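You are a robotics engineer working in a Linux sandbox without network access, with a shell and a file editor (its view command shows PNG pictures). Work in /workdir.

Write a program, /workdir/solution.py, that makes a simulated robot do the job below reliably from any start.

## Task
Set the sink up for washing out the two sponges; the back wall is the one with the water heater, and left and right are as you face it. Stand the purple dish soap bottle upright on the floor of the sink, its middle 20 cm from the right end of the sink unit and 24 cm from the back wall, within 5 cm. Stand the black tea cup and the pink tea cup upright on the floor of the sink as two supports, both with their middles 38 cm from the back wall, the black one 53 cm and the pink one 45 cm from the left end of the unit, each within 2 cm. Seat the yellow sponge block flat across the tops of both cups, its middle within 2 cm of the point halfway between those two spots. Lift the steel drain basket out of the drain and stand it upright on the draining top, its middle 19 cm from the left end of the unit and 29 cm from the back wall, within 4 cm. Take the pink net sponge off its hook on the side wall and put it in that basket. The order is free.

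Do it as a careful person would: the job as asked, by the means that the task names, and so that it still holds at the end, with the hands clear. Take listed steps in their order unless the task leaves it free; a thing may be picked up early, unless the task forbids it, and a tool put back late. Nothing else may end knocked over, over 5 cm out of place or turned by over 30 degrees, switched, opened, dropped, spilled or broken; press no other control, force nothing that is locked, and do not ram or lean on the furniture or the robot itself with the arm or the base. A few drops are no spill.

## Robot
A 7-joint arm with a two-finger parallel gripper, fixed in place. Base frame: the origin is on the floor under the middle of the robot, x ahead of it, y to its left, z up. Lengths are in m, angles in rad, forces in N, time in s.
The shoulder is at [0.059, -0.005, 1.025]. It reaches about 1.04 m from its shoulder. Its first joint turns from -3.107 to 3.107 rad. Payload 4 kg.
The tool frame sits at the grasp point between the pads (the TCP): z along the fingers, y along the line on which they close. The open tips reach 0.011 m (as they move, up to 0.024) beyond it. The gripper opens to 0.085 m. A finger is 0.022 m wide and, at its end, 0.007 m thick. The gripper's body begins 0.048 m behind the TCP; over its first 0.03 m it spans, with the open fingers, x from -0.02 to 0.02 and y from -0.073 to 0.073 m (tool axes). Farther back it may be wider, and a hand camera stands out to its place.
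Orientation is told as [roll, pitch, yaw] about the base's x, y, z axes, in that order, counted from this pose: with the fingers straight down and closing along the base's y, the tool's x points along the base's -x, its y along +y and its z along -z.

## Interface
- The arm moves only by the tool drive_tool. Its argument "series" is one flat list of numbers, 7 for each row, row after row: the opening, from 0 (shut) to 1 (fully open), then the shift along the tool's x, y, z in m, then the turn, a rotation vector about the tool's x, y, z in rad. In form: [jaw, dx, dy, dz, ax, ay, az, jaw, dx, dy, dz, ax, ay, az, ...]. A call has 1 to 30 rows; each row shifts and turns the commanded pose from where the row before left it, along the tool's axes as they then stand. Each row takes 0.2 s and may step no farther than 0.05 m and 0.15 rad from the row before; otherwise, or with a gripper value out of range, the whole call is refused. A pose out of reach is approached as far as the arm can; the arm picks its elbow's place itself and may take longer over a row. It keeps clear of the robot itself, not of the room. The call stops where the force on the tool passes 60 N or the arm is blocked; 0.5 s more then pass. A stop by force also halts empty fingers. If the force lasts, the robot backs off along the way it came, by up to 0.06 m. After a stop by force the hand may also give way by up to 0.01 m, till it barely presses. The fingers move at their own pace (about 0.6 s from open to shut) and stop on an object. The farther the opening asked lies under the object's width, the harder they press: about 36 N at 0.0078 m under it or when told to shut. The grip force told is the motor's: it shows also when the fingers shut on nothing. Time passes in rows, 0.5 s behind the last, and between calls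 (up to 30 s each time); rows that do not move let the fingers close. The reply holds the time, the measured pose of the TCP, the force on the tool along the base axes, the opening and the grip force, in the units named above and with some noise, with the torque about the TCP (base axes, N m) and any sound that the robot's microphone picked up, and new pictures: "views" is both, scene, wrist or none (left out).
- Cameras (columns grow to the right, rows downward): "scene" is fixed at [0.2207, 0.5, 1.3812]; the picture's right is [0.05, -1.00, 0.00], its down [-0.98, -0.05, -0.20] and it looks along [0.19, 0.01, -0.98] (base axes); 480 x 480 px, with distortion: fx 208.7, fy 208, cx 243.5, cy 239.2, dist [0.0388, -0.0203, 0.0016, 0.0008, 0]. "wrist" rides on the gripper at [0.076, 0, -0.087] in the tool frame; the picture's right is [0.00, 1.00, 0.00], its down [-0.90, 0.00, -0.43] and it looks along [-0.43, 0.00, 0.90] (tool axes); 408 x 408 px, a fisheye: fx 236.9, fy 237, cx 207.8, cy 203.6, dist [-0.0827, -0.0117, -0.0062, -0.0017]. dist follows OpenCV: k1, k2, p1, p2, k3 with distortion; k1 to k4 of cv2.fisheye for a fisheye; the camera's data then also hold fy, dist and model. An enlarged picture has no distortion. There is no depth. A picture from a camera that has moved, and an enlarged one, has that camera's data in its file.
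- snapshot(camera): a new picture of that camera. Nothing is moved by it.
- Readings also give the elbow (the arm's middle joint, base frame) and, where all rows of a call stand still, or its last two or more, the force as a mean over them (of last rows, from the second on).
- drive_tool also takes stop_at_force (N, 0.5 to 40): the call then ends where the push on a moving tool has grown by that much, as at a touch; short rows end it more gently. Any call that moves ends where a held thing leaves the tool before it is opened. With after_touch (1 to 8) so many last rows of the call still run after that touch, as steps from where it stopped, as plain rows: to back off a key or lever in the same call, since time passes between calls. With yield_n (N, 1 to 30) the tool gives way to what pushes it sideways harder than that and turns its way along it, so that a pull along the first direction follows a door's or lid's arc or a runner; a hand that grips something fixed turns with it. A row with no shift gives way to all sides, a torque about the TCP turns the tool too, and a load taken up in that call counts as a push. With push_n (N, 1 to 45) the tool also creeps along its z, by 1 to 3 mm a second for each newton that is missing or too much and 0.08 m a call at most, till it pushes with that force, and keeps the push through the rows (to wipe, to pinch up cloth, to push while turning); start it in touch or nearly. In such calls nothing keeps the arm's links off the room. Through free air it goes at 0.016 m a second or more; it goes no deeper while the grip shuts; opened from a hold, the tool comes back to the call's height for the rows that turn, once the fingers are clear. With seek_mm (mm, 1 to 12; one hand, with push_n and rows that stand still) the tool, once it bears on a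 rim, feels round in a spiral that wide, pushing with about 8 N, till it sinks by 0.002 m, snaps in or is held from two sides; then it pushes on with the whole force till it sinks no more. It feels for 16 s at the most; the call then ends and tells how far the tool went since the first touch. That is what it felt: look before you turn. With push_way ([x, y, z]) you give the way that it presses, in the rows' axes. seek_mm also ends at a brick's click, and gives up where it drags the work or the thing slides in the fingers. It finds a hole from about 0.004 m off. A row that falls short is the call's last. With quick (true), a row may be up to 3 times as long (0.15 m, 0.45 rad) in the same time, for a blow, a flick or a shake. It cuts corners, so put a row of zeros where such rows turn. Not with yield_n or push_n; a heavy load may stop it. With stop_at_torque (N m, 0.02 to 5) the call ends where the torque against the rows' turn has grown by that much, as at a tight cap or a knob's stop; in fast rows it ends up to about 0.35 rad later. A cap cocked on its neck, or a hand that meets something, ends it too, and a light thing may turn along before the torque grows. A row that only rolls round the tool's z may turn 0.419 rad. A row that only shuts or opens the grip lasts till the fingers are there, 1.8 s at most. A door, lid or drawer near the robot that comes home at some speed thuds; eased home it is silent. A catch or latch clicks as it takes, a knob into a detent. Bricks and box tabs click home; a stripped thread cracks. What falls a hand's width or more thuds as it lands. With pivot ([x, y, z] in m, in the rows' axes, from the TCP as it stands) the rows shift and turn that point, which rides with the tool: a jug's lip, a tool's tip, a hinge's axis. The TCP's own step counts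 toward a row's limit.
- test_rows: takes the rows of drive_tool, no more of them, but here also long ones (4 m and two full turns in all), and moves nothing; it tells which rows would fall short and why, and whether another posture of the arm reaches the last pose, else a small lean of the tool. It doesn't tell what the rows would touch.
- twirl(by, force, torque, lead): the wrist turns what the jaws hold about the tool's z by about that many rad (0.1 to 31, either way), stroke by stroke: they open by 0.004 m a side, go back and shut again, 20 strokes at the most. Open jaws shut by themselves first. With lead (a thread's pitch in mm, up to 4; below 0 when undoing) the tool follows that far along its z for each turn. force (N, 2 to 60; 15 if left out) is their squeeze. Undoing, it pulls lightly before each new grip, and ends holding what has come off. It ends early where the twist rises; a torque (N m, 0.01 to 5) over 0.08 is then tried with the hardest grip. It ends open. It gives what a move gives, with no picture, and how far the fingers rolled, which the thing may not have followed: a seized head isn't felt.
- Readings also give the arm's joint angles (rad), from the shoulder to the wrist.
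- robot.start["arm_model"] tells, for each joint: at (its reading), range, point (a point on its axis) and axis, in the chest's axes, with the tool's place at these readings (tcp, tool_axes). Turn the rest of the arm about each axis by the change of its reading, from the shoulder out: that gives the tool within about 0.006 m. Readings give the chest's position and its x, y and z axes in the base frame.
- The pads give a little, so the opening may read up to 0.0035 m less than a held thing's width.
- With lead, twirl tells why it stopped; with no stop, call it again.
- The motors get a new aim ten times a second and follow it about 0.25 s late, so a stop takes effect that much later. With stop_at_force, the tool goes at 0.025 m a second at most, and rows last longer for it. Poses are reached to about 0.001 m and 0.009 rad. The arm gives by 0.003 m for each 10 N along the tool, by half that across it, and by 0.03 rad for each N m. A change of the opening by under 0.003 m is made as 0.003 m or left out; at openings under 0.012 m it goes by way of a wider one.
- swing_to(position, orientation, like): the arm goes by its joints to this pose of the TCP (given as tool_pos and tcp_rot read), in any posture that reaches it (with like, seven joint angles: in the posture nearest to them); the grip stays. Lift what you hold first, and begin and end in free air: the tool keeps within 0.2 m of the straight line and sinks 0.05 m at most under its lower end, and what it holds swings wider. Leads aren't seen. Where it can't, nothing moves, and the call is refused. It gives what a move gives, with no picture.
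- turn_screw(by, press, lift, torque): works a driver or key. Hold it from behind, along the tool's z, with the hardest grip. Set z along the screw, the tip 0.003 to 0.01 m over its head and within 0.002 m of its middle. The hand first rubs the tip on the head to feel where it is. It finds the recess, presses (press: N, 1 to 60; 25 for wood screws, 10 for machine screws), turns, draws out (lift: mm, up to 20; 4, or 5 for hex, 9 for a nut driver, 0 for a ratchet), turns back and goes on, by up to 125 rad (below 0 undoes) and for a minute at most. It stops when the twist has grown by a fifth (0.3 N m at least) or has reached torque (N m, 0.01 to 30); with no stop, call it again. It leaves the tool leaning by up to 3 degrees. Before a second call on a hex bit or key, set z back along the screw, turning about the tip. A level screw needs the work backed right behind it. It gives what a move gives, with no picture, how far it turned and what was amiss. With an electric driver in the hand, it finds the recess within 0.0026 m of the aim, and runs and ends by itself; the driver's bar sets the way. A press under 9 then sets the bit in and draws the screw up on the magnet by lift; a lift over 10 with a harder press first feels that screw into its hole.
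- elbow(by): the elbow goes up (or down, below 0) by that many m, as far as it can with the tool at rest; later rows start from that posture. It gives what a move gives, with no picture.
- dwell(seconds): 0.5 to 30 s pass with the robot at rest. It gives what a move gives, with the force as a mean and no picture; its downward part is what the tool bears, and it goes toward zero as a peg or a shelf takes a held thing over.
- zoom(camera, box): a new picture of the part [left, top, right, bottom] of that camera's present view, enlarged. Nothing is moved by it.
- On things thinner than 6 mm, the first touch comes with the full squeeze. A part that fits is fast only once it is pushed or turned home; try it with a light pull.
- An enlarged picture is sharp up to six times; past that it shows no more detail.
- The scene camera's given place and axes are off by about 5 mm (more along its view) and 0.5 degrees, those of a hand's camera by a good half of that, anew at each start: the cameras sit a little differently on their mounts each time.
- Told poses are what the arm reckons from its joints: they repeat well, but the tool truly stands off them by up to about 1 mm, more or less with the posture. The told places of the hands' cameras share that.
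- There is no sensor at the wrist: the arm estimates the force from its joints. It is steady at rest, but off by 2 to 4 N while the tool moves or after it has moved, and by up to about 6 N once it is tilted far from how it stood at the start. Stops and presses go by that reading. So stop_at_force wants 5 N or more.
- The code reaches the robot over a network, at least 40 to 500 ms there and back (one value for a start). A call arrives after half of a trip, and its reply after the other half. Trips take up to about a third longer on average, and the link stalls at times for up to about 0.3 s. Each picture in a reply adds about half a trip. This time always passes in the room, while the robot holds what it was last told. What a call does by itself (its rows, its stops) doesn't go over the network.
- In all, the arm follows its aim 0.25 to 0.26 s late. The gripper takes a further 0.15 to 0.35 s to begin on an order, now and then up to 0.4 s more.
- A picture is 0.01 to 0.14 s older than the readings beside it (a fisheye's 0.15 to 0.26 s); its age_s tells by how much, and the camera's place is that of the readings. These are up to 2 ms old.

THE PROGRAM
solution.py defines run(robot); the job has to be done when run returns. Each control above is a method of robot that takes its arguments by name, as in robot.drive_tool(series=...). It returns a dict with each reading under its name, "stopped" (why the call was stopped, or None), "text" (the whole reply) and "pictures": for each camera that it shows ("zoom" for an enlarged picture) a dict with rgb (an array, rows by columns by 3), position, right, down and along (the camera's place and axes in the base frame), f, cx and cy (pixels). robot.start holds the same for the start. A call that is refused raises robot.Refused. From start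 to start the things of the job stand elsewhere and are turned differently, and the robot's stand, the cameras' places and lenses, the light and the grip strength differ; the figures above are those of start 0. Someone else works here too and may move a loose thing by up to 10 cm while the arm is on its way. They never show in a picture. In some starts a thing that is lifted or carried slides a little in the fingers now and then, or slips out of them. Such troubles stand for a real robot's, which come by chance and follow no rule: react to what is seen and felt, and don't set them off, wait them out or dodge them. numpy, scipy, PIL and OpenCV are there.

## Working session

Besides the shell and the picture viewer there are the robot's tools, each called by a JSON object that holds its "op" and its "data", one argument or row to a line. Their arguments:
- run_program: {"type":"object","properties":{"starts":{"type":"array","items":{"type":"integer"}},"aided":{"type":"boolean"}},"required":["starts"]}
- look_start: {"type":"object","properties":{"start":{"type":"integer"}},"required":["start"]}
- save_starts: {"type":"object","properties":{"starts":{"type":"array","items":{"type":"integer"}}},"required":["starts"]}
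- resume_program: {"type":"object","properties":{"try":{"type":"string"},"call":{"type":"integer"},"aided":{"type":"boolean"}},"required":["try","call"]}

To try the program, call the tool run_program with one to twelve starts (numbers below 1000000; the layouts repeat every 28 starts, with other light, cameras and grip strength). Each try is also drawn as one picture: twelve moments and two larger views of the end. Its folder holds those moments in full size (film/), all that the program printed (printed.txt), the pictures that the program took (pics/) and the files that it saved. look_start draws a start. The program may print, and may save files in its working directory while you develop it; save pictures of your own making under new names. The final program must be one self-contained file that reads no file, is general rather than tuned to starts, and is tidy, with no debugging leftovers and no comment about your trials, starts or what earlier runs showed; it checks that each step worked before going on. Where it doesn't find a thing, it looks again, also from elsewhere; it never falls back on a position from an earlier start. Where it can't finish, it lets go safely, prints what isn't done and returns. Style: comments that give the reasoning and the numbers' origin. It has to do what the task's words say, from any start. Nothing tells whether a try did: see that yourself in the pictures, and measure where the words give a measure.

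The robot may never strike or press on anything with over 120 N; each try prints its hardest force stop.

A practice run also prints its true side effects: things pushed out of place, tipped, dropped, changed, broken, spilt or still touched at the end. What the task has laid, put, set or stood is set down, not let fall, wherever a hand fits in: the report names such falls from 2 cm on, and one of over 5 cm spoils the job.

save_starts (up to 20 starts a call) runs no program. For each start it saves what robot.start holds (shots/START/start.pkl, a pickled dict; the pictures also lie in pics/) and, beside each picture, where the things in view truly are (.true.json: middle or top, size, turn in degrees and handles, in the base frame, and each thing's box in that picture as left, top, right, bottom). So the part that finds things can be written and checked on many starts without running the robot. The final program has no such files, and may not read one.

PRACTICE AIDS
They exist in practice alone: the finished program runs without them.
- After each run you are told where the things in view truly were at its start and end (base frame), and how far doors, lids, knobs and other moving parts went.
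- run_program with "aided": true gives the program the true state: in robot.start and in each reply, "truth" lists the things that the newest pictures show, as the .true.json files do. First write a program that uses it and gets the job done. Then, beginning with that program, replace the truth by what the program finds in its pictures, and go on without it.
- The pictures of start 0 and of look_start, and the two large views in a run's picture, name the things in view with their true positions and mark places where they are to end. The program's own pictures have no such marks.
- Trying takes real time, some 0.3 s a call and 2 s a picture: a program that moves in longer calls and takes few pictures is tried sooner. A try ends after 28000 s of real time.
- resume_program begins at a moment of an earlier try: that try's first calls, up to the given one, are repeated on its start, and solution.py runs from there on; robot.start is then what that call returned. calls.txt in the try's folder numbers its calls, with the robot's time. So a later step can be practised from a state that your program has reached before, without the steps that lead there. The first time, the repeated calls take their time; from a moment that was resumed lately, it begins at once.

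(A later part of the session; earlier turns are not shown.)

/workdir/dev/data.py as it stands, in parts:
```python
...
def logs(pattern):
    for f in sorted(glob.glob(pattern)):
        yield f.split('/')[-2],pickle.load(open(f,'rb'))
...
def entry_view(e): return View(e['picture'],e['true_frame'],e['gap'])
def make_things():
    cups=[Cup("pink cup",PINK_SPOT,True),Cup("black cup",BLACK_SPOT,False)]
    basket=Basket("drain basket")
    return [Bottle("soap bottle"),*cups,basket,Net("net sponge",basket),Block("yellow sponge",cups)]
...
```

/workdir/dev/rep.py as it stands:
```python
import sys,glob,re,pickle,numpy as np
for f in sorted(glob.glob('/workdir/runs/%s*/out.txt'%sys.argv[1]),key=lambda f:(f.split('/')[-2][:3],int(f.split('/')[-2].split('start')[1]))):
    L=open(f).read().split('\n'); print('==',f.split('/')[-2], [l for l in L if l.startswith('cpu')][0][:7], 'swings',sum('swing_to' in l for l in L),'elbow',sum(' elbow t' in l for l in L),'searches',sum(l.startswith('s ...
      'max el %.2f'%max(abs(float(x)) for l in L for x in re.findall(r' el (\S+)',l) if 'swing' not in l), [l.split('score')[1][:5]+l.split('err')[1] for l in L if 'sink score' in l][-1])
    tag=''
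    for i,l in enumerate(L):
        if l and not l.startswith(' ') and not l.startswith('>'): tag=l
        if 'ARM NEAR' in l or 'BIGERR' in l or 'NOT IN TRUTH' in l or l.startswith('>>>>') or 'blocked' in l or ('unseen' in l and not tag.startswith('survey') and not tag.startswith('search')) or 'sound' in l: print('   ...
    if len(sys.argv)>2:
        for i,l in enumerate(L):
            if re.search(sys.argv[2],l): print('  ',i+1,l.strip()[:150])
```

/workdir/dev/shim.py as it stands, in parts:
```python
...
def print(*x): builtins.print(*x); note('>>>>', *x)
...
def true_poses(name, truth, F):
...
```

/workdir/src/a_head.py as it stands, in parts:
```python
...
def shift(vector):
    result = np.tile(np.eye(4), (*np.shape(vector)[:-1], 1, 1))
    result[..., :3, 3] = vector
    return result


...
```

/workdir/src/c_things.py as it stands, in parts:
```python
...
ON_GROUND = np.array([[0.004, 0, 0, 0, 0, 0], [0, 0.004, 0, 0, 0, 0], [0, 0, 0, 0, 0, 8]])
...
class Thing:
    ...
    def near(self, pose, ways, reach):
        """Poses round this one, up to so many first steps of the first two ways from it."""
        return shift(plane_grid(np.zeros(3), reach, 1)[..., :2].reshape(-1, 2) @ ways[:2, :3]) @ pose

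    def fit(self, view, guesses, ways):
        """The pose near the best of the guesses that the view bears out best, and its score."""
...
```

{"op": "run_program", "data": {
  "starts": [26,27,28,29],
  "aided": true
}}

```text
start 26: the program ran to its end; ended at 362 s after 173 calls; force stops 0; side effects: none; picture: runs/018_start26/film.png
truly, at the start (base frame, m): dish soap bottle middle [0.085, 0.665, 0.894], turned -7.0 degrees; sink bowl top [0.485, 0.279, 0.64], turned -45.0 degrees; tea cup middle [-0.007, 0.603, 0.839], turned -145.0 degrees; tea cup middle [0.119, 0.519, 0.839], turned 31.0 degrees; kitchen sponge middle [0.516, 0.135, 0.655]; drain basket middle [0.52, 0.311, 0.588], turned -25.0 degrees; draining top top [0.127, 0.58, 0.8], turned -45.0 degrees; net sponge middle [0.662, -0.005, 1.163], turned -40.0 degrees; heater outlet lever middle [0.513, 0.338, 0.94], turned to 0.0 degrees (shut 0.0, open 70.0); heater outlet hose middle [0.483, 0.453, 0.988], turned to 0.0 degrees (shut 0.0, open 40.0); cold tap spout middle [0.675, 0.344, 0.922], turned to 0.0 degrees (shut 0.0, open 100.0); heater ignition button middle [0.451, 0.522, 1.093], slid to -0.0 (shut 0.0, open 0.005); heater temperature dial middle [0.462, 0.533, 1.093], turned to 100.0 degrees (shut 0.0, open 200.0); heater water valve middle [0.655, 0.47, 1.049], turned to 180.0 degrees (shut 0.0, open 180.0); heater capacity slider middle [0.459, 0.576, 1.018], slid to 0.032 (shut 0.0, open 0.032); cold tap handle middle [0.693, 0.432, 1.042], turned to 0.0 degrees (shut 0.0, open 150.0)
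truly, at the end (base frame, m): dish soap bottle middle [0.639, 0.221, 0.734], turned -26.0 degrees; sink bowl top [0.485, 0.279, 0.64], turned -45.0 degrees; tea cup middle [0.357, 0.306, 0.679], turned -137.0 degrees; tea cup middle [0.301, 0.361, 0.679], turned 28.0 degrees; kitchen sponge middle [0.328, 0.333, 0.733]; drain basket middle [0.183, 0.615, 0.838], turned 14.0 degrees; draining top top [0.127, 0.58, 0.8], turned -45.0 degrees; net sponge middle [0.185, 0.587, 0.877], turned 105.0 degrees; heater outlet lever middle [0.513, 0.338, 0.94], turned to 0.0 degrees (shut 0.0, open 70.0); heater outlet hose middle [0.483, 0.453, 0.988], turned to 0.0 degrees (shut 0.0, open 40.0); heater ignition button middle [0.451, 0.522, 1.093], slid to -0.0 (shut 0.0, open 0.005); heater temperature dial middle [0.462, 0.533, 1.093], turned to 100.0 degrees (shut 0.0, open 200.0); heater capacity slider middle [0.459, 0.576, 1.018], slid to 0.032 (shut 0.0, open 0.032); heater water valve middle [0.655, 0.47, 1.049], turned to 180.0 degrees (shut 0.0, open 180.0)
truly, parts that move: heater outlet lever turns from 0 (shut) to 70 (open) degrees: 0 at the start, 0 to 0 on the way, 0 at the end; heater outlet hose turns from 0 (shut) to 40 (open) degrees: 0 at the start, 0 to 0 on the way, 0 at the end; cold tap spout turns from 0 (shut) to 100 (open) degrees: 0 at the start, 0 to 0 on the way, 0 at the end; heater ignition button slides from 0 (shut) to 5 (open) mm: -0 at the start, -0 to -0 on the way, -0 at the end; heater temperature dial turns from 0 (shut) to 200 (open) degrees: 100 at the start, 100 to 100 on the way, 100 at the end; heater water valve turns from 0 (shut) to 180 (open) degrees: 180 at the start, 180 to 180 on the way, 180 at the end; heater capacity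 slider slides from 0 (shut) to 32 (open) mm: 32 at the start, 32 to 32 on the way, 32 at the end; cold tap handle turns from 0 (shut) to 150 (open) degrees: 0 at the start, 0 to 0 on the way, 0 at the end
All is in place.

start 27: the program ran to its end; ended at 284 s after 147 calls; force stops 0; side effects: none; picture: runs/018_start27/film.png
truly, at the start (base frame, m): dish soap bottle middle [0.077, 0.721, 0.894], turned -56.0 degrees; sink bowl top [0.485, 0.35, 0.64], turned -45.0 degrees; tea cup middle [-0.003, 0.675, 0.839], turned 165.0 degrees; tea cup middle [0.128, 0.565, 0.839], turned -135.0 degrees; kitchen sponge middle [0.516, 0.205, 0.655]; drain basket middle [0.52, 0.382, 0.588], turned -25.0 degrees; draining top top [0.127, 0.651, 0.8], turned -45.0 degrees; net sponge middle [0.662, 0.066, 1.163], turned -40.0 degrees; heater outlet lever middle [0.513, 0.409, 0.94], turned to 0.0 degrees (shut 0.0, open 70.0); heater outlet hose middle [0.483, 0.523, 0.988], turned to 0.0 degrees (shut 0.0, open 40.0); heater ignition button middle [0.451, 0.593, 1.093], slid to -0.0 (shut 0.0, open 0.005); heater temperature dial middle [0.462, 0.604, 1.093], turned to 100.0 degrees (shut 0.0, open 200.0); heater capacity slider middle [0.459, 0.647, 1.018], slid to 0.032 (shut 0.0, open 0.032); cold tap spout middle [0.675, 0.415, 0.922], turned to 0.0 degrees (shut 0.0, open 100.0)
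truly, at the end (base frame, m): dish soap bottle middle [0.647, 0.295, 0.734], turned -120.0 degrees; sink bowl top [0.485, 0.35, 0.64], turned -45.0 degrees; tea cup middle [0.365, 0.375, 0.679], turned 156.0 degrees; tea cup middle [0.308, 0.432, 0.679], turned -133.0 degrees; kitchen sponge middle [0.333, 0.409, 0.733]; drain basket middle [0.185, 0.683, 0.838], turned 16.0 degrees; draining top top [0.127, 0.651, 0.8], turned -45.0 degrees; net sponge middle [0.178, 0.704, 0.877], turned 110.0 degrees; heater outlet lever middle [0.513, 0.409, 0.94], turned to 0.0 degrees (shut 0.0, open 70.0); heater outlet hose middle [0.483, 0.523, 0.988], turned to 0.0 degrees (shut 0.0, open 40.0); heater ignition button middle [0.451, 0.593, 1.093], slid to -0.0 (shut 0.0, open 0.005); heater temperature dial middle [0.462, 0.604, 1.093], turned to 100.0 degrees (shut 0.0, open 200.0); heater capacity slider middle [0.459, 0.647, 1.018], slid to 0.032 (shut 0.0, open 0.032); heater water valve middle [0.655, 0.54, 1.049], turned to 180.0 degrees (shut 0.0, open 180.0); cold tap spout middle [0.675, 0.415, 0.922], turned to 0.0 degrees (shut 0.0, open 100.0)
truly, parts that move: heater outlet lever turns from 0 (shut) to 70 (open) degrees: 0 at the start, 0 to 0 on the way, 0 at the end; heater outlet hose turns from 0 (shut) to 40 (open) degrees: 0 at the start, 0 to 0 on the way, 0 at the end; heater ignition button slides from 0 (shut) to 5 (open) mm: -0 at the start, -0 to -0 on the way, -0 at the end; heater temperature dial turns from 0 (shut) to 200 (open) degrees: 100 at the start, 100 to 100 on the way, 100 at the end; heater capacity slider slides from 0 (shut) to 32 (open) mm: 32 at the start, 32 to 32 on the way, 32 at the end; cold tap spout turns from 0 (shut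) to 100 (open) degrees: 0 at the start, 0 to 0 on the way, 0 at the end; heater water valve turns from 0 (shut) to 180 (open) degrees: 180 at the start, 180 to 180 on the way, 180 at the end; heater battery drawer slides from 0 (shut) to 85 (open) mm: 0 at the start, 0 to 0 on the way, 0 at the end
All is in place.

start 28: the program ran to its end; ended at 390 s after 173 calls; force stops 0; side effects: none; picture: runs/018_start28/film.png
truly, at the start (base frame, m): dish soap bottle middle [0.152, 0.668, 0.894], turned 136.0 degrees; sink bowl top [0.485, 0.35, 0.64], turned -45.0 degrees; tea cup middle [-0.014, 0.664, 0.839], turned -88.0 degrees; tea cup middle [0.141, 0.566, 0.839], turned -45.0 degrees; kitchen sponge middle [0.516, 0.205, 0.655]; drain basket middle [0.52, 0.382, 0.588], turned -25.0 degrees; draining top top [0.127, 0.651, 0.8], turned -45.0 degrees; net sponge middle [0.662, 0.066, 1.163], turned -40.0 degrees; heater outlet lever middle [0.513, 0.409, 0.94], turned to 0.0 degrees (shut 0.0, open 70.0); heater outlet hose middle [0.483, 0.523, 0.988], turned to 0.0 degrees (shut 0.0, open 40.0); heater ignition button middle [0.451, 0.593, 1.093], slid to -0.0 (shut 0.0, open 0.005); heater temperature dial middle [0.462, 0.604, 1.093], turned to 100.0 degrees (shut 0.0, open 200.0); heater capacity slider middle [0.459, 0.647, 1.018], slid to 0.032 (shut 0.0, open 0.032); cold tap spout middle [0.675, 0.415, 0.922], turned to 0.0 degrees (shut 0.0, open 100.0); cold tap handle middle [0.693, 0.502, 1.042], turned to 0.0 degrees (shut 0.0, open 150.0)
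truly, at the end (base frame, m): dish soap bottle middle [0.645, 0.294, 0.734], turned 150.0 degrees; sink bowl top [0.485, 0.35, 0.64], turned -45.0 degrees; tea cup middle [0.363, 0.371, 0.679], turned -75.0 degrees; tea cup middle [0.306, 0.432, 0.679], turned 14.0 degrees; kitchen sponge middle [0.331, 0.407, 0.733]; drain basket middle [0.187, 0.68, 0.838], turned 16.0 degrees; draining top top [0.127, 0.651, 0.8], turned -45.0 degrees; net sponge middle [0.201, 0.648, 0.876], turned 108.0 degrees; heater outlet lever middle [0.513, 0.409, 0.94], turned to 0.0 degrees (shut 0.0, open 70.0); heater outlet hose middle [0.483, 0.523, 0.988], turned to 0.0 degrees (shut 0.0, open 40.0); heater ignition button middle [0.451, 0.593, 1.093], slid to -0.0 (shut 0.0, open 0.005); heater temperature dial middle [0.462, 0.604, 1.093], turned to 100.0 degrees (shut 0.0, open 200.0); heater water valve middle [0.655, 0.54, 1.049], turned to 180.0 degrees (shut 0.0, open 180.0)
truly, parts that move: heater outlet lever turns from 0 (shut) to 70 (open) degrees: 0 at the start, 0 to 0 on the way, 0 at the end; heater outlet hose turns from 0 (shut) to 40 (open) degrees: 0 at the start, 0 to 0 on the way, 0 at the end; heater ignition button slides from 0 (shut) to 5 (open) mm: -0 at the start, -0 to -0 on the way, -0 at the end; heater temperature dial turns from 0 (shut) to 200 (open) degrees: 100 at the start, 100 to 100 on the way, 100 at the end; heater capacity slider slides from 0 (shut) to 32 (open) mm: 32 at the start, 32 to 32 on the way, 32 at the end; cold tap spout turns from 0 (shut) to 100 (open) degrees: 0 at the start, 0 to 0 on the way, 0 at the end; cold tap handle turns from 0 (shut) to 150 (open) degrees: 0 at the start, 0 to 0 on the way, 0 at the end; heater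 battery drawer slides from 0 (shut) to 85 (open) mm: 0 at the start, 0 to 0 on the way, 0 at the end
pink cup: it slipped out of the fingers
All is in place.

start 29: the program ran to its end; ended at 326 s after 169 calls; force stops 0; side effects: none; picture: runs/018_start29/film.png
truly, at the start (base frame, m): dish soap bottle middle [0.118, 0.767, 0.894], turned 49.0 degrees; sink bowl top [0.52, 0.385, 0.64], turned -45.0 degrees; tea cup middle [0.065, 0.692, 0.839], turned 52.0 degrees; tea cup middle [0.225, 0.564, 0.839], turned 112.0 degrees; kitchen sponge middle [0.551, 0.241, 0.655]; drain basket middle [0.556, 0.417, 0.588], turned -25.0 degrees; draining top top [0.162, 0.686, 0.8], turned -45.0 degrees; net sponge middle [0.697, 0.101, 1.163], turned -40.0 degrees; heater outlet lever middle [0.549, 0.444, 0.94], turned to 0.0 degrees (shut 0.0, open 70.0)
truly, at the end (base frame, m): dish soap bottle middle [0.672, 0.33, 0.734], turned -15.0 degrees; sink bowl top [0.52, 0.385, 0.64], turned -45.0 degrees; tea cup middle [0.389, 0.41, 0.679], turned 53.0 degrees; tea cup middle [0.333, 0.468, 0.679], turned 120.0 degrees; kitchen sponge middle [0.358, 0.441, 0.733]; drain basket middle [0.217, 0.719, 0.838], turned 17.0 degrees; draining top top [0.162, 0.686, 0.8], turned -45.0 degrees; net sponge middle [0.229, 0.684, 0.876], turned 109.0 degrees; heater outlet lever middle [0.549, 0.444, 0.94], turned to 0.0 degrees (shut 0.0, open 70.0); heater outlet hose middle [0.518, 0.559, 0.988], turned to 0.0 degrees (shut 0.0, open 40.0); heater ignition button middle [0.486, 0.628, 1.093], slid to -0.0 (shut 0.0, open 0.005); heater temperature dial middle [0.497, 0.639, 1.093], turned to 100.0 degrees (shut 0.0, open 200.0); heater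 capacity slider middle [0.494, 0.683, 1.018], slid to 0.032 (shut 0.0, open 0.032)
truly, parts that move: heater outlet lever turns from 0 (shut) to 70 (open) degrees: 0 at the start, 0 to 0 on the way, 0 at the end; heater outlet hose turns from 0 (shut) to 40 (open) degrees: 0 at the start, 0 to 0 on the way, 0 at the end; heater ignition button slides from 0 (shut) to 5 (open) mm: -0 at the start, -0 to -0 on the way, -0 at the end; heater temperature dial turns from 0 (shut) to 200 (open) degrees: 100 at the start, 100 to 100 on the way, 100 at the end; heater capacity slider slides from 0 (shut) to 32 (open) mm: 32 at the start, 32 to 32 on the way, 32 at the end; cold tap spout turns from 0 (shut) to 100 (open) degrees: 0 at the start, 0 to 0 on the way, 0 at the end; heater battery drawer slides from 0 (shut) to 85 (open) mm: 0 at the start, 0 to 0 on the way, 0 at the end; spare gas cock turns from 0 (shut) to 90 (open) degrees: 0 at the start, 0 to 0 on the way, 0 at the end
pink cup: it did not come up well, so it is gripped anew
All is in place.
```

```bash
cd /workdir && python dev/rep.py 018 "at net"
```

```text
== 018_start26 cpu 22. swings 2 elbow 6 searches 0 close_ins 7 max el 0.18  0.70 [-3. -1.]
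   38 close_in soap bottle | unseen black cup scores [0.32] [0.33 0.23 0.23]
   45 close_in soap bottle | unseen pink cup scores [0.] [0.3  0.18 0.17]
   152 close_in drain basket | unseen black cup scores [0.] [0.32 0.32 0.02]
   235 close_in yellow sponge | unseen black cup scores [0.23] [0.33 0.25 0.18]
   240 close_in yellow sponge | unseen black cup scores [0.] [0.31 0.22 0.18]
   244 close_in yellow sponge | unseen black cup scores [0.] [0.33 0.15]
   258 check_supports yellow  | unseen pink cup scores [0.3] [0.34 0.22 0.2 ]
   294 close_in yellow sponge | unseen black cup scores [0.19] [0.32 0.32 0.21]
   299 close_in yellow sponge | unseen black cup scores [0.13] [0.45 0.28 0.06]
   304 close_in yellow sponge | unseen black cup scores [0.04] [0.37 0.27 0.12]
   345 survey  | >>>> All is in place.
   27 at net sponge [ 0.331 -0.073  1.09 ] 0.0 tilt 0 scores [0.79] [] err [-3.  2. -2.] -5
   187 at net sponge [ 0.33  -0.071  1.09 ] 5.0 tilt 0 scores [0.81] [] err [-4.  4. -2.] 0
   190 at net sponge [ 0.33  -0.071  1.09 ] 7.0 tilt 0 scores [0.81] [] err [-4.  4. -2.] 2
   193 at net sponge [ 0.329 -0.073  1.09 ] 5.0 tilt 0 scores [0.7] [] err [-5.  2. -2.] 0
   224 at net sponge [-0.435  0.009  0.8  ] 152.0 tilt 0 scores [0.55] [0.55] err [-7.  2. -5.] 2
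   285 at net sponge [-0.435  0.009  0.8  ] 152.0 tilt 0 scores [0.53] [0.53 0.17 0.09] err [-7.  2. -5.] 2
   342 at net sponge [-0.435  0.009  0.8  ] 152.0 tilt 0 scores [0.54] [0.54 0.16 0.09] err [-7.  2. -5.] 2
== 018_start27 cpu 19. swings 1 elbow 6 searches 0 close_ins 6 max el 0.21  0.74 [0. 5.]
   232 close_in yellow sponge | unseen black cup scores [0.26] [0.32 0.32 0.2 ]
   237 close_in yellow sponge | unseen black cup scores [0.] [0.31 0.27 0.09]
   283 survey  | >>>> All is in place.
   25 at net sponge [ 0.331 -0.08   1.091] 0.0 tilt 0 scores [0.79] [] err [ 0.  1. -1.] -5
   183 at net sponge [ 0.33  -0.08   1.091] 5.0 tilt 0 scores [0.79] [] err [-1.  2. -1.] 0
   186 at net sponge [ 0.331 -0.079  1.091] 7.0 tilt 0 scores [0.79] [] err [ 0.  2. -1.] 2
   189 at net sponge [ 0.329 -0.08   1.091] 5.0 tilt 0 scores [0.71] [] err [-2.  1. -1.] 0
   221 at net sponge [-0.472  0.028  0.8  ] 149.0 tilt 0 scores [0.42] [0.42] err [-4. -2. -5.] -6
   280 at net sponge [-0.472  0.028  0.8  ] 149.0 tilt 0 scores [0.44] [0.44] err [-4. -2. -5.] -6
== 018_start28 cpu 23. swings 2 elbow 10 searches 1 close_ins 8 max el 0.23  0.70 [-0.  2.]
   44 close_in soap bottle | unseen pink cup scores [0.15] [0.34 0.33 0.21]
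   55 carry soap bottle | ARM NEAR 0.037 elbow [ 0.27 -0.37  1.23] wrist [ 0.21 -0.13  1.04]
   95 carry pink cup | >>>> pink cup: it slipped out of the fingers
   117 close_in pink cup | unseen black cup scores [0.28] [0.34 0.13 0.13]
   184 close_in drain basket | unseen black cup scores [0.] [0.31 0.3  0.09]
   185 close_in drain basket | at yellow sponge [ 0.105 -0.103  0.64 ] -87.0 tilt 0 scores [0.54] [0.54] err [-19. -19.   0.] -87 BIGERR
   278 close_in yellow sponge | unseen black cup scores [0.26] [0.31 0.3  0.24]
   286 close_in yellow sponge | unseen black cup scores [0.] [0.32 0.18]
   328 survey  | >>>> All is in place.
   25 at net sponge [ 0.331 -0.078  1.09 ] 0.0 tilt 0 scores [0.78] [] err [ 0.  1. -2.] -5
   220 at net sponge [ 0.331 -0.078  1.09 ] 6.0 tilt 0 scores [0.84] [] err [ 0.  1. -2.] 1
   223 at net sponge [ 0.331 -0.078  1.09 ] 2.0 tilt 0 scores [0.8] [] err [ 1.  0. -2.] -3
   226 at net sponge [ 0.33  -0.078  1.09 ] 5.0 tilt 0 scores [0.74] [] err [-0.  0. -2.] 0
   258 at net sponge [-0.42   0.014  0.8  ] 148.0 tilt 0 scores [0.52] [0.53] err [-8.  6. -2.] -5
   325 at net sponge [-0.42   0.014  0.8  ] 148.0 tilt 0 scores [0.59] [0.59 0.12] err [-8.  6. -2.] -5
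== 018_start29 cpu 22. swings 1 elbow 7 searches 1 close_ins 7 max el 0.17  0.75 [-6. -3.]
   57 carry soap bottle | ARM NEAR 0.055 elbow [ 0.18 -0.33  1.26] wrist [ 0.25 -0.11  1.05]
   63 set_down soap bottle | ARM NEAR 0.054 elbow [ 0.18 -0.33  1.26] wrist [ 0.25 -0.11  1.05]
   65 set_down soap bottle | ARM NEAR 0.051 elbow [ 0.19 -0.32  1.24] wrist [ 0.25 -0.11  1.01]
   67 set_down soap bottle | ARM NEAR 0.051 elbow [ 0.19 -0.32  1.24] wrist [ 0.25 -0.11  1.01]
   70 let_go soap bottle | ARM NEAR 0.053 elbow [ 0.19 -0.32  1.24] wrist [ 0.25 -0.11  1.01]
   72 let_go soap bottle | ARM NEAR 0.025 elbow [ 0.19 -0.38  1.29] wrist [ 0.28 -0.16  1.08]
   90 close_in pink cup | unseen black cup scores [0.3] [0.31 0.2  0.18]
   105 let_go pink cup | >>>> pink cup: it did not come up well, so it is gripped anew
   277 close_in yellow sponge | at soap bottle [0.16  0.048 0.64 ] 122.0 tilt 0 scores [0.48] [0.51] err [  9. -24.   0.] -88 BIGERR
   281 close_in yellow sponge | unseen black cup scores [0.] [0.3  0.12]
   324 survey  | >>>> All is in place.
   25 at net sponge [ 0.331 -0.07   1.094] 0.0 tilt 0 scores [0.78] [] err [-5.  3.  2.] -5
   224 at net sponge [ 0.329 -0.07   1.094] 6.0 tilt 0 scores [0.82] [] err [-7.  4.  2.] 1
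   227 at net sponge [ 0.33  -0.071  1.094] 7.0 tilt 0 scores [0.79] [] err [-6.  2.  2.] 2
   230 at net sponge [ 0.331 -0.072  1.094] 2.0 tilt 0 scores [0.71] [] err [-5.  2.  2.] -3
   262 at net sponge [-0.418  0.008  0.8  ] 154.0 tilt 0 scores [0.48] [0.41] err [-6. -2.  0.] 0
   321 at net sponge [-0.418  0.008  0.8  ] 154.0 tilt 0 scores [0.51] [0.51 0.23 0.11] err [-6. -2.  0.] 0
```

```bash
cd /workdir; sed -n '252,292p' runs/018_start26/out.txt | grep -v "unseen" | sed 's/ F \[.*\] q/ q/' | cut -c1-170; echo; sed -n '78,97p' runs/018_start28/out.txt | sed 's/ q \[.*\] el/ el/' | cut -c1-190
```

```text
check_supports yellow sponge
  #133 drive_tool t=288 [-0.056 -0.072  0.803 -1.228  6.99  -0.228] gap 0.0451 5.2 q [ 1.2  0.7  0.6  1.9 -0.4  0.7 -1.2] el 0.10 
  #134 drive_tool t=291 [-0.247 -0.07   0.878 -1.004 15.413  0.28 ] gap 0.0451 5.5 q [ 1.7  0.7  0.8  1.7 -0.2  1.  -1.8] el 0.12 
  #135 elbow t=293 [-0.246 -0.07   0.878 -1.012 15.069  0.224] gap 0.0451 5.1 q [ 1.4  0.6  0.2  1.6  0.1  1.  -2.1] el 0.03 
  #136 look 45 check_supports:yellow sponge
      held truth: centre-tcp [ 0.0072 -0.0007 -0.015 ] tilt None yaw None None
   at black cup [-0.106 -0.074  0.64 ] -0.0 tilt 0 scores [0.63] [0.63 0.3  0.18] err [ 1. -3.  0.] 0
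carry yellow sponge
  #137 drive_tool t=296 [-0.146 -0.072  0.79  -0.756  0.057  0.115] gap 0.0451 5.8 q [ 0.9  0.6  0.1  1.9 -0.1  0.6 -1.6] el 0.01 
  #138 look 46 carry:yellow sponge
      held truth: centre-tcp [ 0.003  -0.0008 -0.0156] tilt None yaw None None
   slide [ 1. -0. -3.]
set_down yellow sponge
  #139 drive_tool t=297 [-0.147 -0.071  0.79  -0.756  0.057  0.115] gap 0.0451 5.6 q [ 0.9  0.6  0.1  1.9 -0.1  0.6 -1.6] el 0.01 
  #140 drive_tool t=301 [-0.147 -0.07   0.747 -1.1   -0.115 -0.172] gap 0.0456 6.3 q [ 0.9  0.7  0.1  1.9 -0.1  0.5 -1.6] el 0.01 
let_go yellow sponge
  #141 drive_tool t=303 [-0.147 -0.07   0.747 -1.1   -0.115 -0.172] gap 0.0853 0.2 q [ 0.9  0.7  0.1  1.9 -0.1  0.5 -1.6] el 0.01 
  #142 drive_tool t=305 [-0.147 -0.07   0.836 -1.1   -0.115 -0.115] gap 0.0853 0.0 q [ 0.9  0.6  0.1  1.9 -0.1  0.7 -1.6] el 0.01 
  #143 look 47 move:yellow sponge
   at yellow sponge [-0.144 -0.068  0.718] -0.0 tilt 0 scores [0.8] [0.8  0.42] err [0. 3. 0.] 1
survey 
  #144 drive_tool t=308 [-0.098 -0.139  0.939 44.635 12.892  0.113] gap 0.0853 0.0 q [ 0.9  0.2  0.   2.1  0.3  0.8 -1.1] el -0.00 
  #145 drive_tool t=311 [-0.05  -0.21   1.04  89.612 27.101 -0.212] gap 0.0853 0.0 q [ 1.  -0.4  0.3  2.3  0.1  0.8  0.1] el -0.07 
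  #146 look 48 survey:
   at soap bottle [0.15  0.068 0.64 ] 22.0 tilt 0 scores [0.64] [0.64] err [-3. -0.  0.] 3
   at black cup [-0.106 -0.074  0.64 ] -0.0 tilt 0 scores [0.38] [0.38 0.23 0.2 ] err [ 1. -3.  0.] 0
   at yellow sponge [-0.144 -0.068  0.718] -0.0 tilt 0 scores [0.7] [0.71 0.41] err [0. 3. 0.] 1
  #147 drive_tool t=316 [ -0.33   -0.121   1.071 140.55   30.08    0.208] gap 0.0853 0.0 q [ 1.3  0.   0.2  1.9 -0.4  0.8  0.7] el -0.00 
  #148 look 49 survey:
   at pink cup [-0.185 -0.075  0.64 ] -15.0 tilt 0 scores [0.48] [0.48 0.33 0.3 ] err [-0. -4.  0.] 0
   at drain basket [-0.446  0.022  0.8  ] 60.0 tilt 0 scores [0.66] [0.66 0.34 0.28] err [ 2. -4.  0.] 1
   at net sponge [-0.435  0.009  0.8  ] 152.0 tilt 0 scores [0.53] [0.53 0.17 0.09] err [-7.  2. -5.] 2
   at yellow sponge [-0.156 -0.079  0.718] -0.0 tilt 0 scores [0.42] [0.44 0.42] err [-12.  -8.   0.] 1
move yellow sponge
pick yellow sponge
  #149 drive_tool t=320 [ -0.155  -0.08    0.833 179.507  -0.115  -0.115] gap 0.0853 0.0 q [ 1.1  0.6  0.3  1.9 -0.2  0.7  1.7] el 0.04 
close_in yellow sponge
  #150 look 50 close_in:yellow sponge
   at yellow sponge [-0.144 -0.074  0.718] -2.0 tilt 0 scores [0.77] [0.77 0.4 ] err [ 0. -3.  0.] -1

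   at pink cup [-0.397 -0.092  0.8  ] -14.0 tilt 0 scores [0.71] [0.71 0.19 0.17] err [-1.  0.  0.] 0
   at black cup [-0.574 -0.13   0.8  ] -10.0 tilt 0 scores [0.45] [0.45 0.29 0.21] err [1. 2. 0.] 0
  #39 drive_tool t=91 [ -0.395  -0.092   0.86  166.376  24.981  -0.   ] gap 0.0852 0.0 F [-0.6 -0.6  1.1] el -0.03 
  #40 look 13 close_in:pink cup
   at pink cup [-0.398 -0.092  0.8  ] -14.0 tilt 0 scores [0.61] [0.61 0.28 0.1 ] err [-2.  0.  0.] 0
   at black cup [-0.574 -0.13   0.8  ] -10.0 tilt 0 scores [0.36] [0.35 0.29 0.12] err [1. 2. 0.] 0
  #41 drive_tool t=95 [ -0.395  -0.092   0.86  166.351  25.096  -0.107] gap 0.0647 32.5 F [-0.3 -0.8  1.5] el -0.03 
  #42 look 14 pick:pink cup
lift pink cup
  #43 drive_tool t=97 [ -0.396  -0.091   0.9   166.376  24.694   0.   ] gap 0.0647 32.4 F [-0.7  0.9 -1.8] el -0.03 
  #44 look 15 lift:pink cup
      held truth: centre-tcp [-0.0002 -0.0008 -0.0205] tilt 0 yaw -45.0 [0.839, 0.918]
   slide [ 1. -0. -0.]
carry pink cup
  #45 drive_tool t=100 [ -0.32   -0.086   0.902 165.95   24.694  -0.107] gap 0.0 26.2 F [-1.2  0.7 -0.6] el -0.03 stopped in row 6: the held thing left the tool; the commanded pose is 
  #46 drive_tool t=103 [ -0.32   -0.086   0.902 165.95   24.694  -0.107] gap 0.0852 0.1 F [-1.2  0.8 -0.6] el -0.03 
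  #47 drive_tool t=105 [ -0.284  -0.096   0.984 165.937  24.695  -0.161] gap 0.0852 0.1 F [-1.1  1.1 -0.2] el -0.02 
>>>> pink cup: it slipped out of the fingers
search pink cup
  #48 drive_tool t=110 [ -0.338  -0.126   0.998 105.155  27.502   0.106] gap 0.0852 0.0 F [-1.1  0.4 -0.2] el -0.00 
```

```bash
cd /workdir && cat > dev/t_net4.py <<'EOF'
exec(open('/workdir/dev/data.py').read())
th=make_things()[4]
for run,L in logs('/workdir/runs/018_start*/log.pkl'):
    for i,e in enumerate(L):
        if e['tag']!='close_in:net sponge': continue
        P=true_poses('net sponge',e['truth'],e['true_frame'])[0][0]; v=entry_view(e)
        out=[]
        for dx in(-.008,0,.008):
            Q,s=th.fit(v,th.near(shift([dx,0,0])@P,ON_GROUND,3),ON_GROUND); out.append(((Q-P)[:2,3]*1000).round())
        print(run,i,*out,round(s,2))
EOF
python dev/t_net4.py
```

```text
018_start26 32 [-5.  4.] [-5.  4.] [-5.  4.] 0.81
018_start26 33 [-5.  3.] [-5.  3.] [-5.  3.] 0.81
018_start26 34 [-6.  2.] [-6.  2.] [-6.  2.] 0.77
018_start27 32 [-2.  2.] [-2.  2.] [-2.  2.] 0.8
018_start27 33 [0. 2.] [0. 2.] [0. 2.] 0.79
018_start27 34 [-2.  1.] [-2.  1.] [-2.  1.] 0.73
018_start28 38 [-2.  1.] [-2.  1.] [-2.  1.] 0.83
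018_start28 39 [-1.  1.] [-1.  1.] [-1.  1.] 0.79
018_start28 40 [-2.  1.] [-2.  1.] [-2.  1.] 0.75
018_start29 38 [-6.  4.] [-6.  4.] [-6.  4.] 0.8
018_start29 39 [-5.  3.] [-5.  3.] [-5.  3.] 0.77
018_start29 40 [-4.  3.] [-4.  3.] [-4.  3.] 0.66
```

```bash
cd /workdir && for s in 28 29; do n=$(grep -n "^carry soap" runs/018_start$s/out.txt | head -1 | cut -d: -f1); sed -n "$((n-4)),$((n+24))p" runs/018_start$s/out.txt | grep "#.* t=\|NEAR" | sed 's/gap.* q / q /' | cut -c1-130; echo; done; grep -h " el " runs/018*/out.txt | awk '{for(i=1;i<=NF;i++) if($i=="el" && ($(i+1)>0.15||$(i+1)<-0.15)) print}' | sed 's/gap.* q / q /' | cut -c1-130
```

```text
  #23 drive_tool t=52 [-0.461 -0.018  0.966 94.195 39.592 -0.239]  q [ 1.5  0.6 -0.3  1.5  1.   0.8 -1.5] el -0.04 
  #25 drive_tool t=57 [ -0.139  -0.013   0.922 103.472  30.599   1.345]  q [ 0.4  0.5 -0.6  1.9  0.7  0.3 -0.5] el -0.09 
  #26 drive_tool t=61 [  0.155   0.063   0.806 105.47   39.993  -0.524]  q [-0.3  1.1 -0.9  1.7  1.   0.2  0.1] el -0.18 
      ARM NEAR 0.037 elbow [ 0.27 -0.37  1.23] wrist [ 0.21 -0.13  1.04]
  #27 elbow t=67 [  0.155   0.063   0.806 105.45   39.879  -0.573]  q [ 0.   0.9 -0.3  1.7 -1.2  0.3  2. ] el -0.06 
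  #29 drive_tool t=68 [  0.155   0.061   0.806 105.387  40.222  -0.19 ]  q [ 0.   0.9 -0.3  1.7 -1.2  0.3  2. ] el -0.07 
  #30 drive_tool t=72 [  0.155   0.062   0.772 104.892  40.107  -0.143]  q [-0.   1.  -0.4  1.7 -1.2  0.2  2.1] el -0.09 stopped i
  #31 drive_tool t=75 [  0.155   0.062   0.772 104.892  40.107  -0.143]  q [-0.   1.  -0.4  1.7 -1.2  0.2  2.1] el -0.09 
  #32 drive_tool t=77 [  0.17    0.005   0.842 104.85   40.107  -0.238]  q [-0.1  0.8 -0.3  1.8 -1.1  0.3  2. ] el -0.07 
  #34 drive_tool t=81 [ -0.092  -0.047   0.893 135.599  32.372  -0.204]  q [ 0.4  0.5 -0.2  2.  -0.8  0.5  1.7] el -0.04 
  #35 drive_tool t=84 [ -0.355  -0.099   0.942 165.778  25.268   0.375]  q [ 1.1  0.5 -0.2  1.7 -0.4  0.7  1.2] el -0.03 
  #37 drive_tool t=88 [ -0.376  -0.098   0.9   165.835  25.096  -0.107]  q [ 1.1  0.6 -0.2  1.7 -0.4  0.6  1.2] el -0.03 

  #23 drive_tool t=52 [ -0.54   -0.012   0.966 181.231  39.821  -0.096]  q [ 1.1  1.  -0.6  0.8 -0.1  1.1  1.1] el -0.07 
  #25 drive_tool t=55 [ -0.294   0.005   0.965 157.389  40.946  -3.776]  q [ 0.5  0.7 -0.6  1.5 -0.3  0.6  1.2] el -0.11 
  #26 elbow t=57 [ -0.294   0.005   0.965 157.499  41.35   -3.854]  q [ 0.7  0.6 -0.4  1.5 -0.6  0.6  1.5] el -0.06 
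  #27 drive_tool t=60 [ -0.068  -0.012   0.872 134.641  40.401  -1.662]  q [ 0.2  0.7 -0.5  1.8 -0.8  0.4  1.8] el -0.09 
  #28 drive_tool t=63 [  0.157   0.063   0.808 119.454  40.109  -0.905]  q [ 0.1  1.  -0.3  1.4 -0.8  0.6  1.7] el -0.06 
      ARM NEAR 0.055 elbow [ 0.18 -0.33  1.26] wrist [ 0.25 -0.11  1.05]
  #30 drive_tool t=64 [  0.156   0.063   0.808 119.305  39.821  -0.334]  q [ 0.1  1.  -0.3  1.4 -0.8  0.6  1.7] el -0.05 
      ARM NEAR 0.054 elbow [ 0.18 -0.33  1.26] wrist [ 0.25 -0.11  1.05]
  #31 drive_tool t=68 [  0.156   0.063   0.774 119.154  40.107   0.238]  q [ 0.1  1.1 -0.3  1.4 -0.8  0.5  1.8] el -0.06 stopped i
      ARM NEAR 0.051 elbow [ 0.19 -0.32  1.24] wrist [ 0.25 -0.11  1.01]
  #32 drive_tool t=70 [  0.156   0.063   0.774 119.097  40.107   0.238]  q [ 0.1  1.1 -0.3  1.4 -0.8  0.5  1.8] el -0.06 stopped i
      ARM NEAR 0.051 elbow [ 0.19 -0.32  1.24] wrist [ 0.25 -0.11  1.01]
  #33 drive_tool t=72 [  0.156   0.062   0.773 119.346  40.279  -0.238]  q [ 0.1  1.1 -0.3  1.4 -0.8  0.5  1.8] el -0.06 
      ARM NEAR 0.053 elbow [ 0.19 -0.32  1.24] wrist [ 0.25 -0.11  1.01]
  #34 drive_tool t=73 [  0.184   0.011   0.842 119.122  40.164  -0.095]  q [-0.   0.9 -0.3  1.5 -0.8  0.6  1.8] el -0.06 
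      ARM NEAR 0.025 elbow [ 0.19 -0.38  1.29] wrist [ 0.28 -0.16  1.08]

  #9 drive_tool t=24 [-0.12  -0.11   1.11  75.265 48.988 -0.128]  q [ 0.1 -0.4 -0.7  2.2 -0.1  0.4 -0.3] el 0.17 
  #121 drive_tool t=268 [-0.043 -0.061  0.837 54.174 13.407 -0.225]  q [ 1.5  0.7  1.1  2.1 -0.9  0.7  0.3] el 0.18 
  #13 drive_tool t=35 [ -0.493  -0.048   1.002 162.006  39.992   0.095]  q [ 0.7  1.  -1.4  1.4  0.9  0.8  0. ] el -0.21 
  #110 drive_tool t=213 [ -0.463   0.03    1.    153.991  59.931  -0.069]  q [ 0.6  0.9 -0.9  1.6 -0.7  0.1  1.5] el -0.16 
  #120 drive_tool t=237 [-0.056 -0.053  0.83  54.234 13.923 -0.112]  q [ 1.5  0.8  1.   1.9 -0.8  0.7  0. ] el 0.17 
  #26 drive_tool t=61 [  0.155   0.063   0.806 105.47   39.993  -0.524]  q [-0.3  1.1 -0.9  1.7  1.   0.2  0.1] el -0.18 
  #52 drive_tool t=122 [ -0.317  -0.087   0.941 170.011  24.866   0.107]  q [ 0.5  0.8 -1.1  1.6  0.4  0.8  0.6] el -0.17 
  #130 drive_tool t=280 [ -0.413   0.006   1.    149.002  59.932   0.347]  q [ 0.4  0.8 -1.1  1.8 -0.7 -0.   1.5] el -0.19 
  #131 elbow t=286 [ -0.413   0.006   0.999 148.935  59.817   0.278]  q [ 0.4  0.8 -1.1  1.8 -0.2 -0.   1.1] el -0.19 
  #133 drive_tool t=287 [ -0.415   0.008   0.999 149.076  60.275   0.241]  q [ 0.4  0.8 -1.1  1.8 -0.2 -0.   1.1] el -0.19 
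  #134 drive_tool t=294 [ -0.415   0.008   0.927 149.076  60.275   0.241]  q [ 0.5  1.  -1.   1.8 -0.1 -0.2  1.1] el -0.21 
  #135 drive_tool t=297 [ -0.414   0.006   0.897 149.076  60.275   0.241]  q [ 0.5  1.1 -1.   1.9 -0.1 -0.2  1.1] el -0.22 
  #136 drive_tool t=300 [ -0.415   0.006   0.897 149.076  60.275   0.241]  q [ 0.5  1.1 -1.   1.9 -0.1 -0.2  1.1] el -0.22 
  #137 drive_tool t=302 [ -0.348  -0.033   0.942 149.076  60.275   0.241]  q [ 0.2  1.  -1.1  2.  -0.  -0.2  1.1] el -0.23 
  #141 drive_tool t=277 [-0.02  -0.059  0.82  54.016 15.014  1.679]  q [ 1.4  0.8  0.9  1.8 -0.9  0.7  0.1] el 0.17 
```

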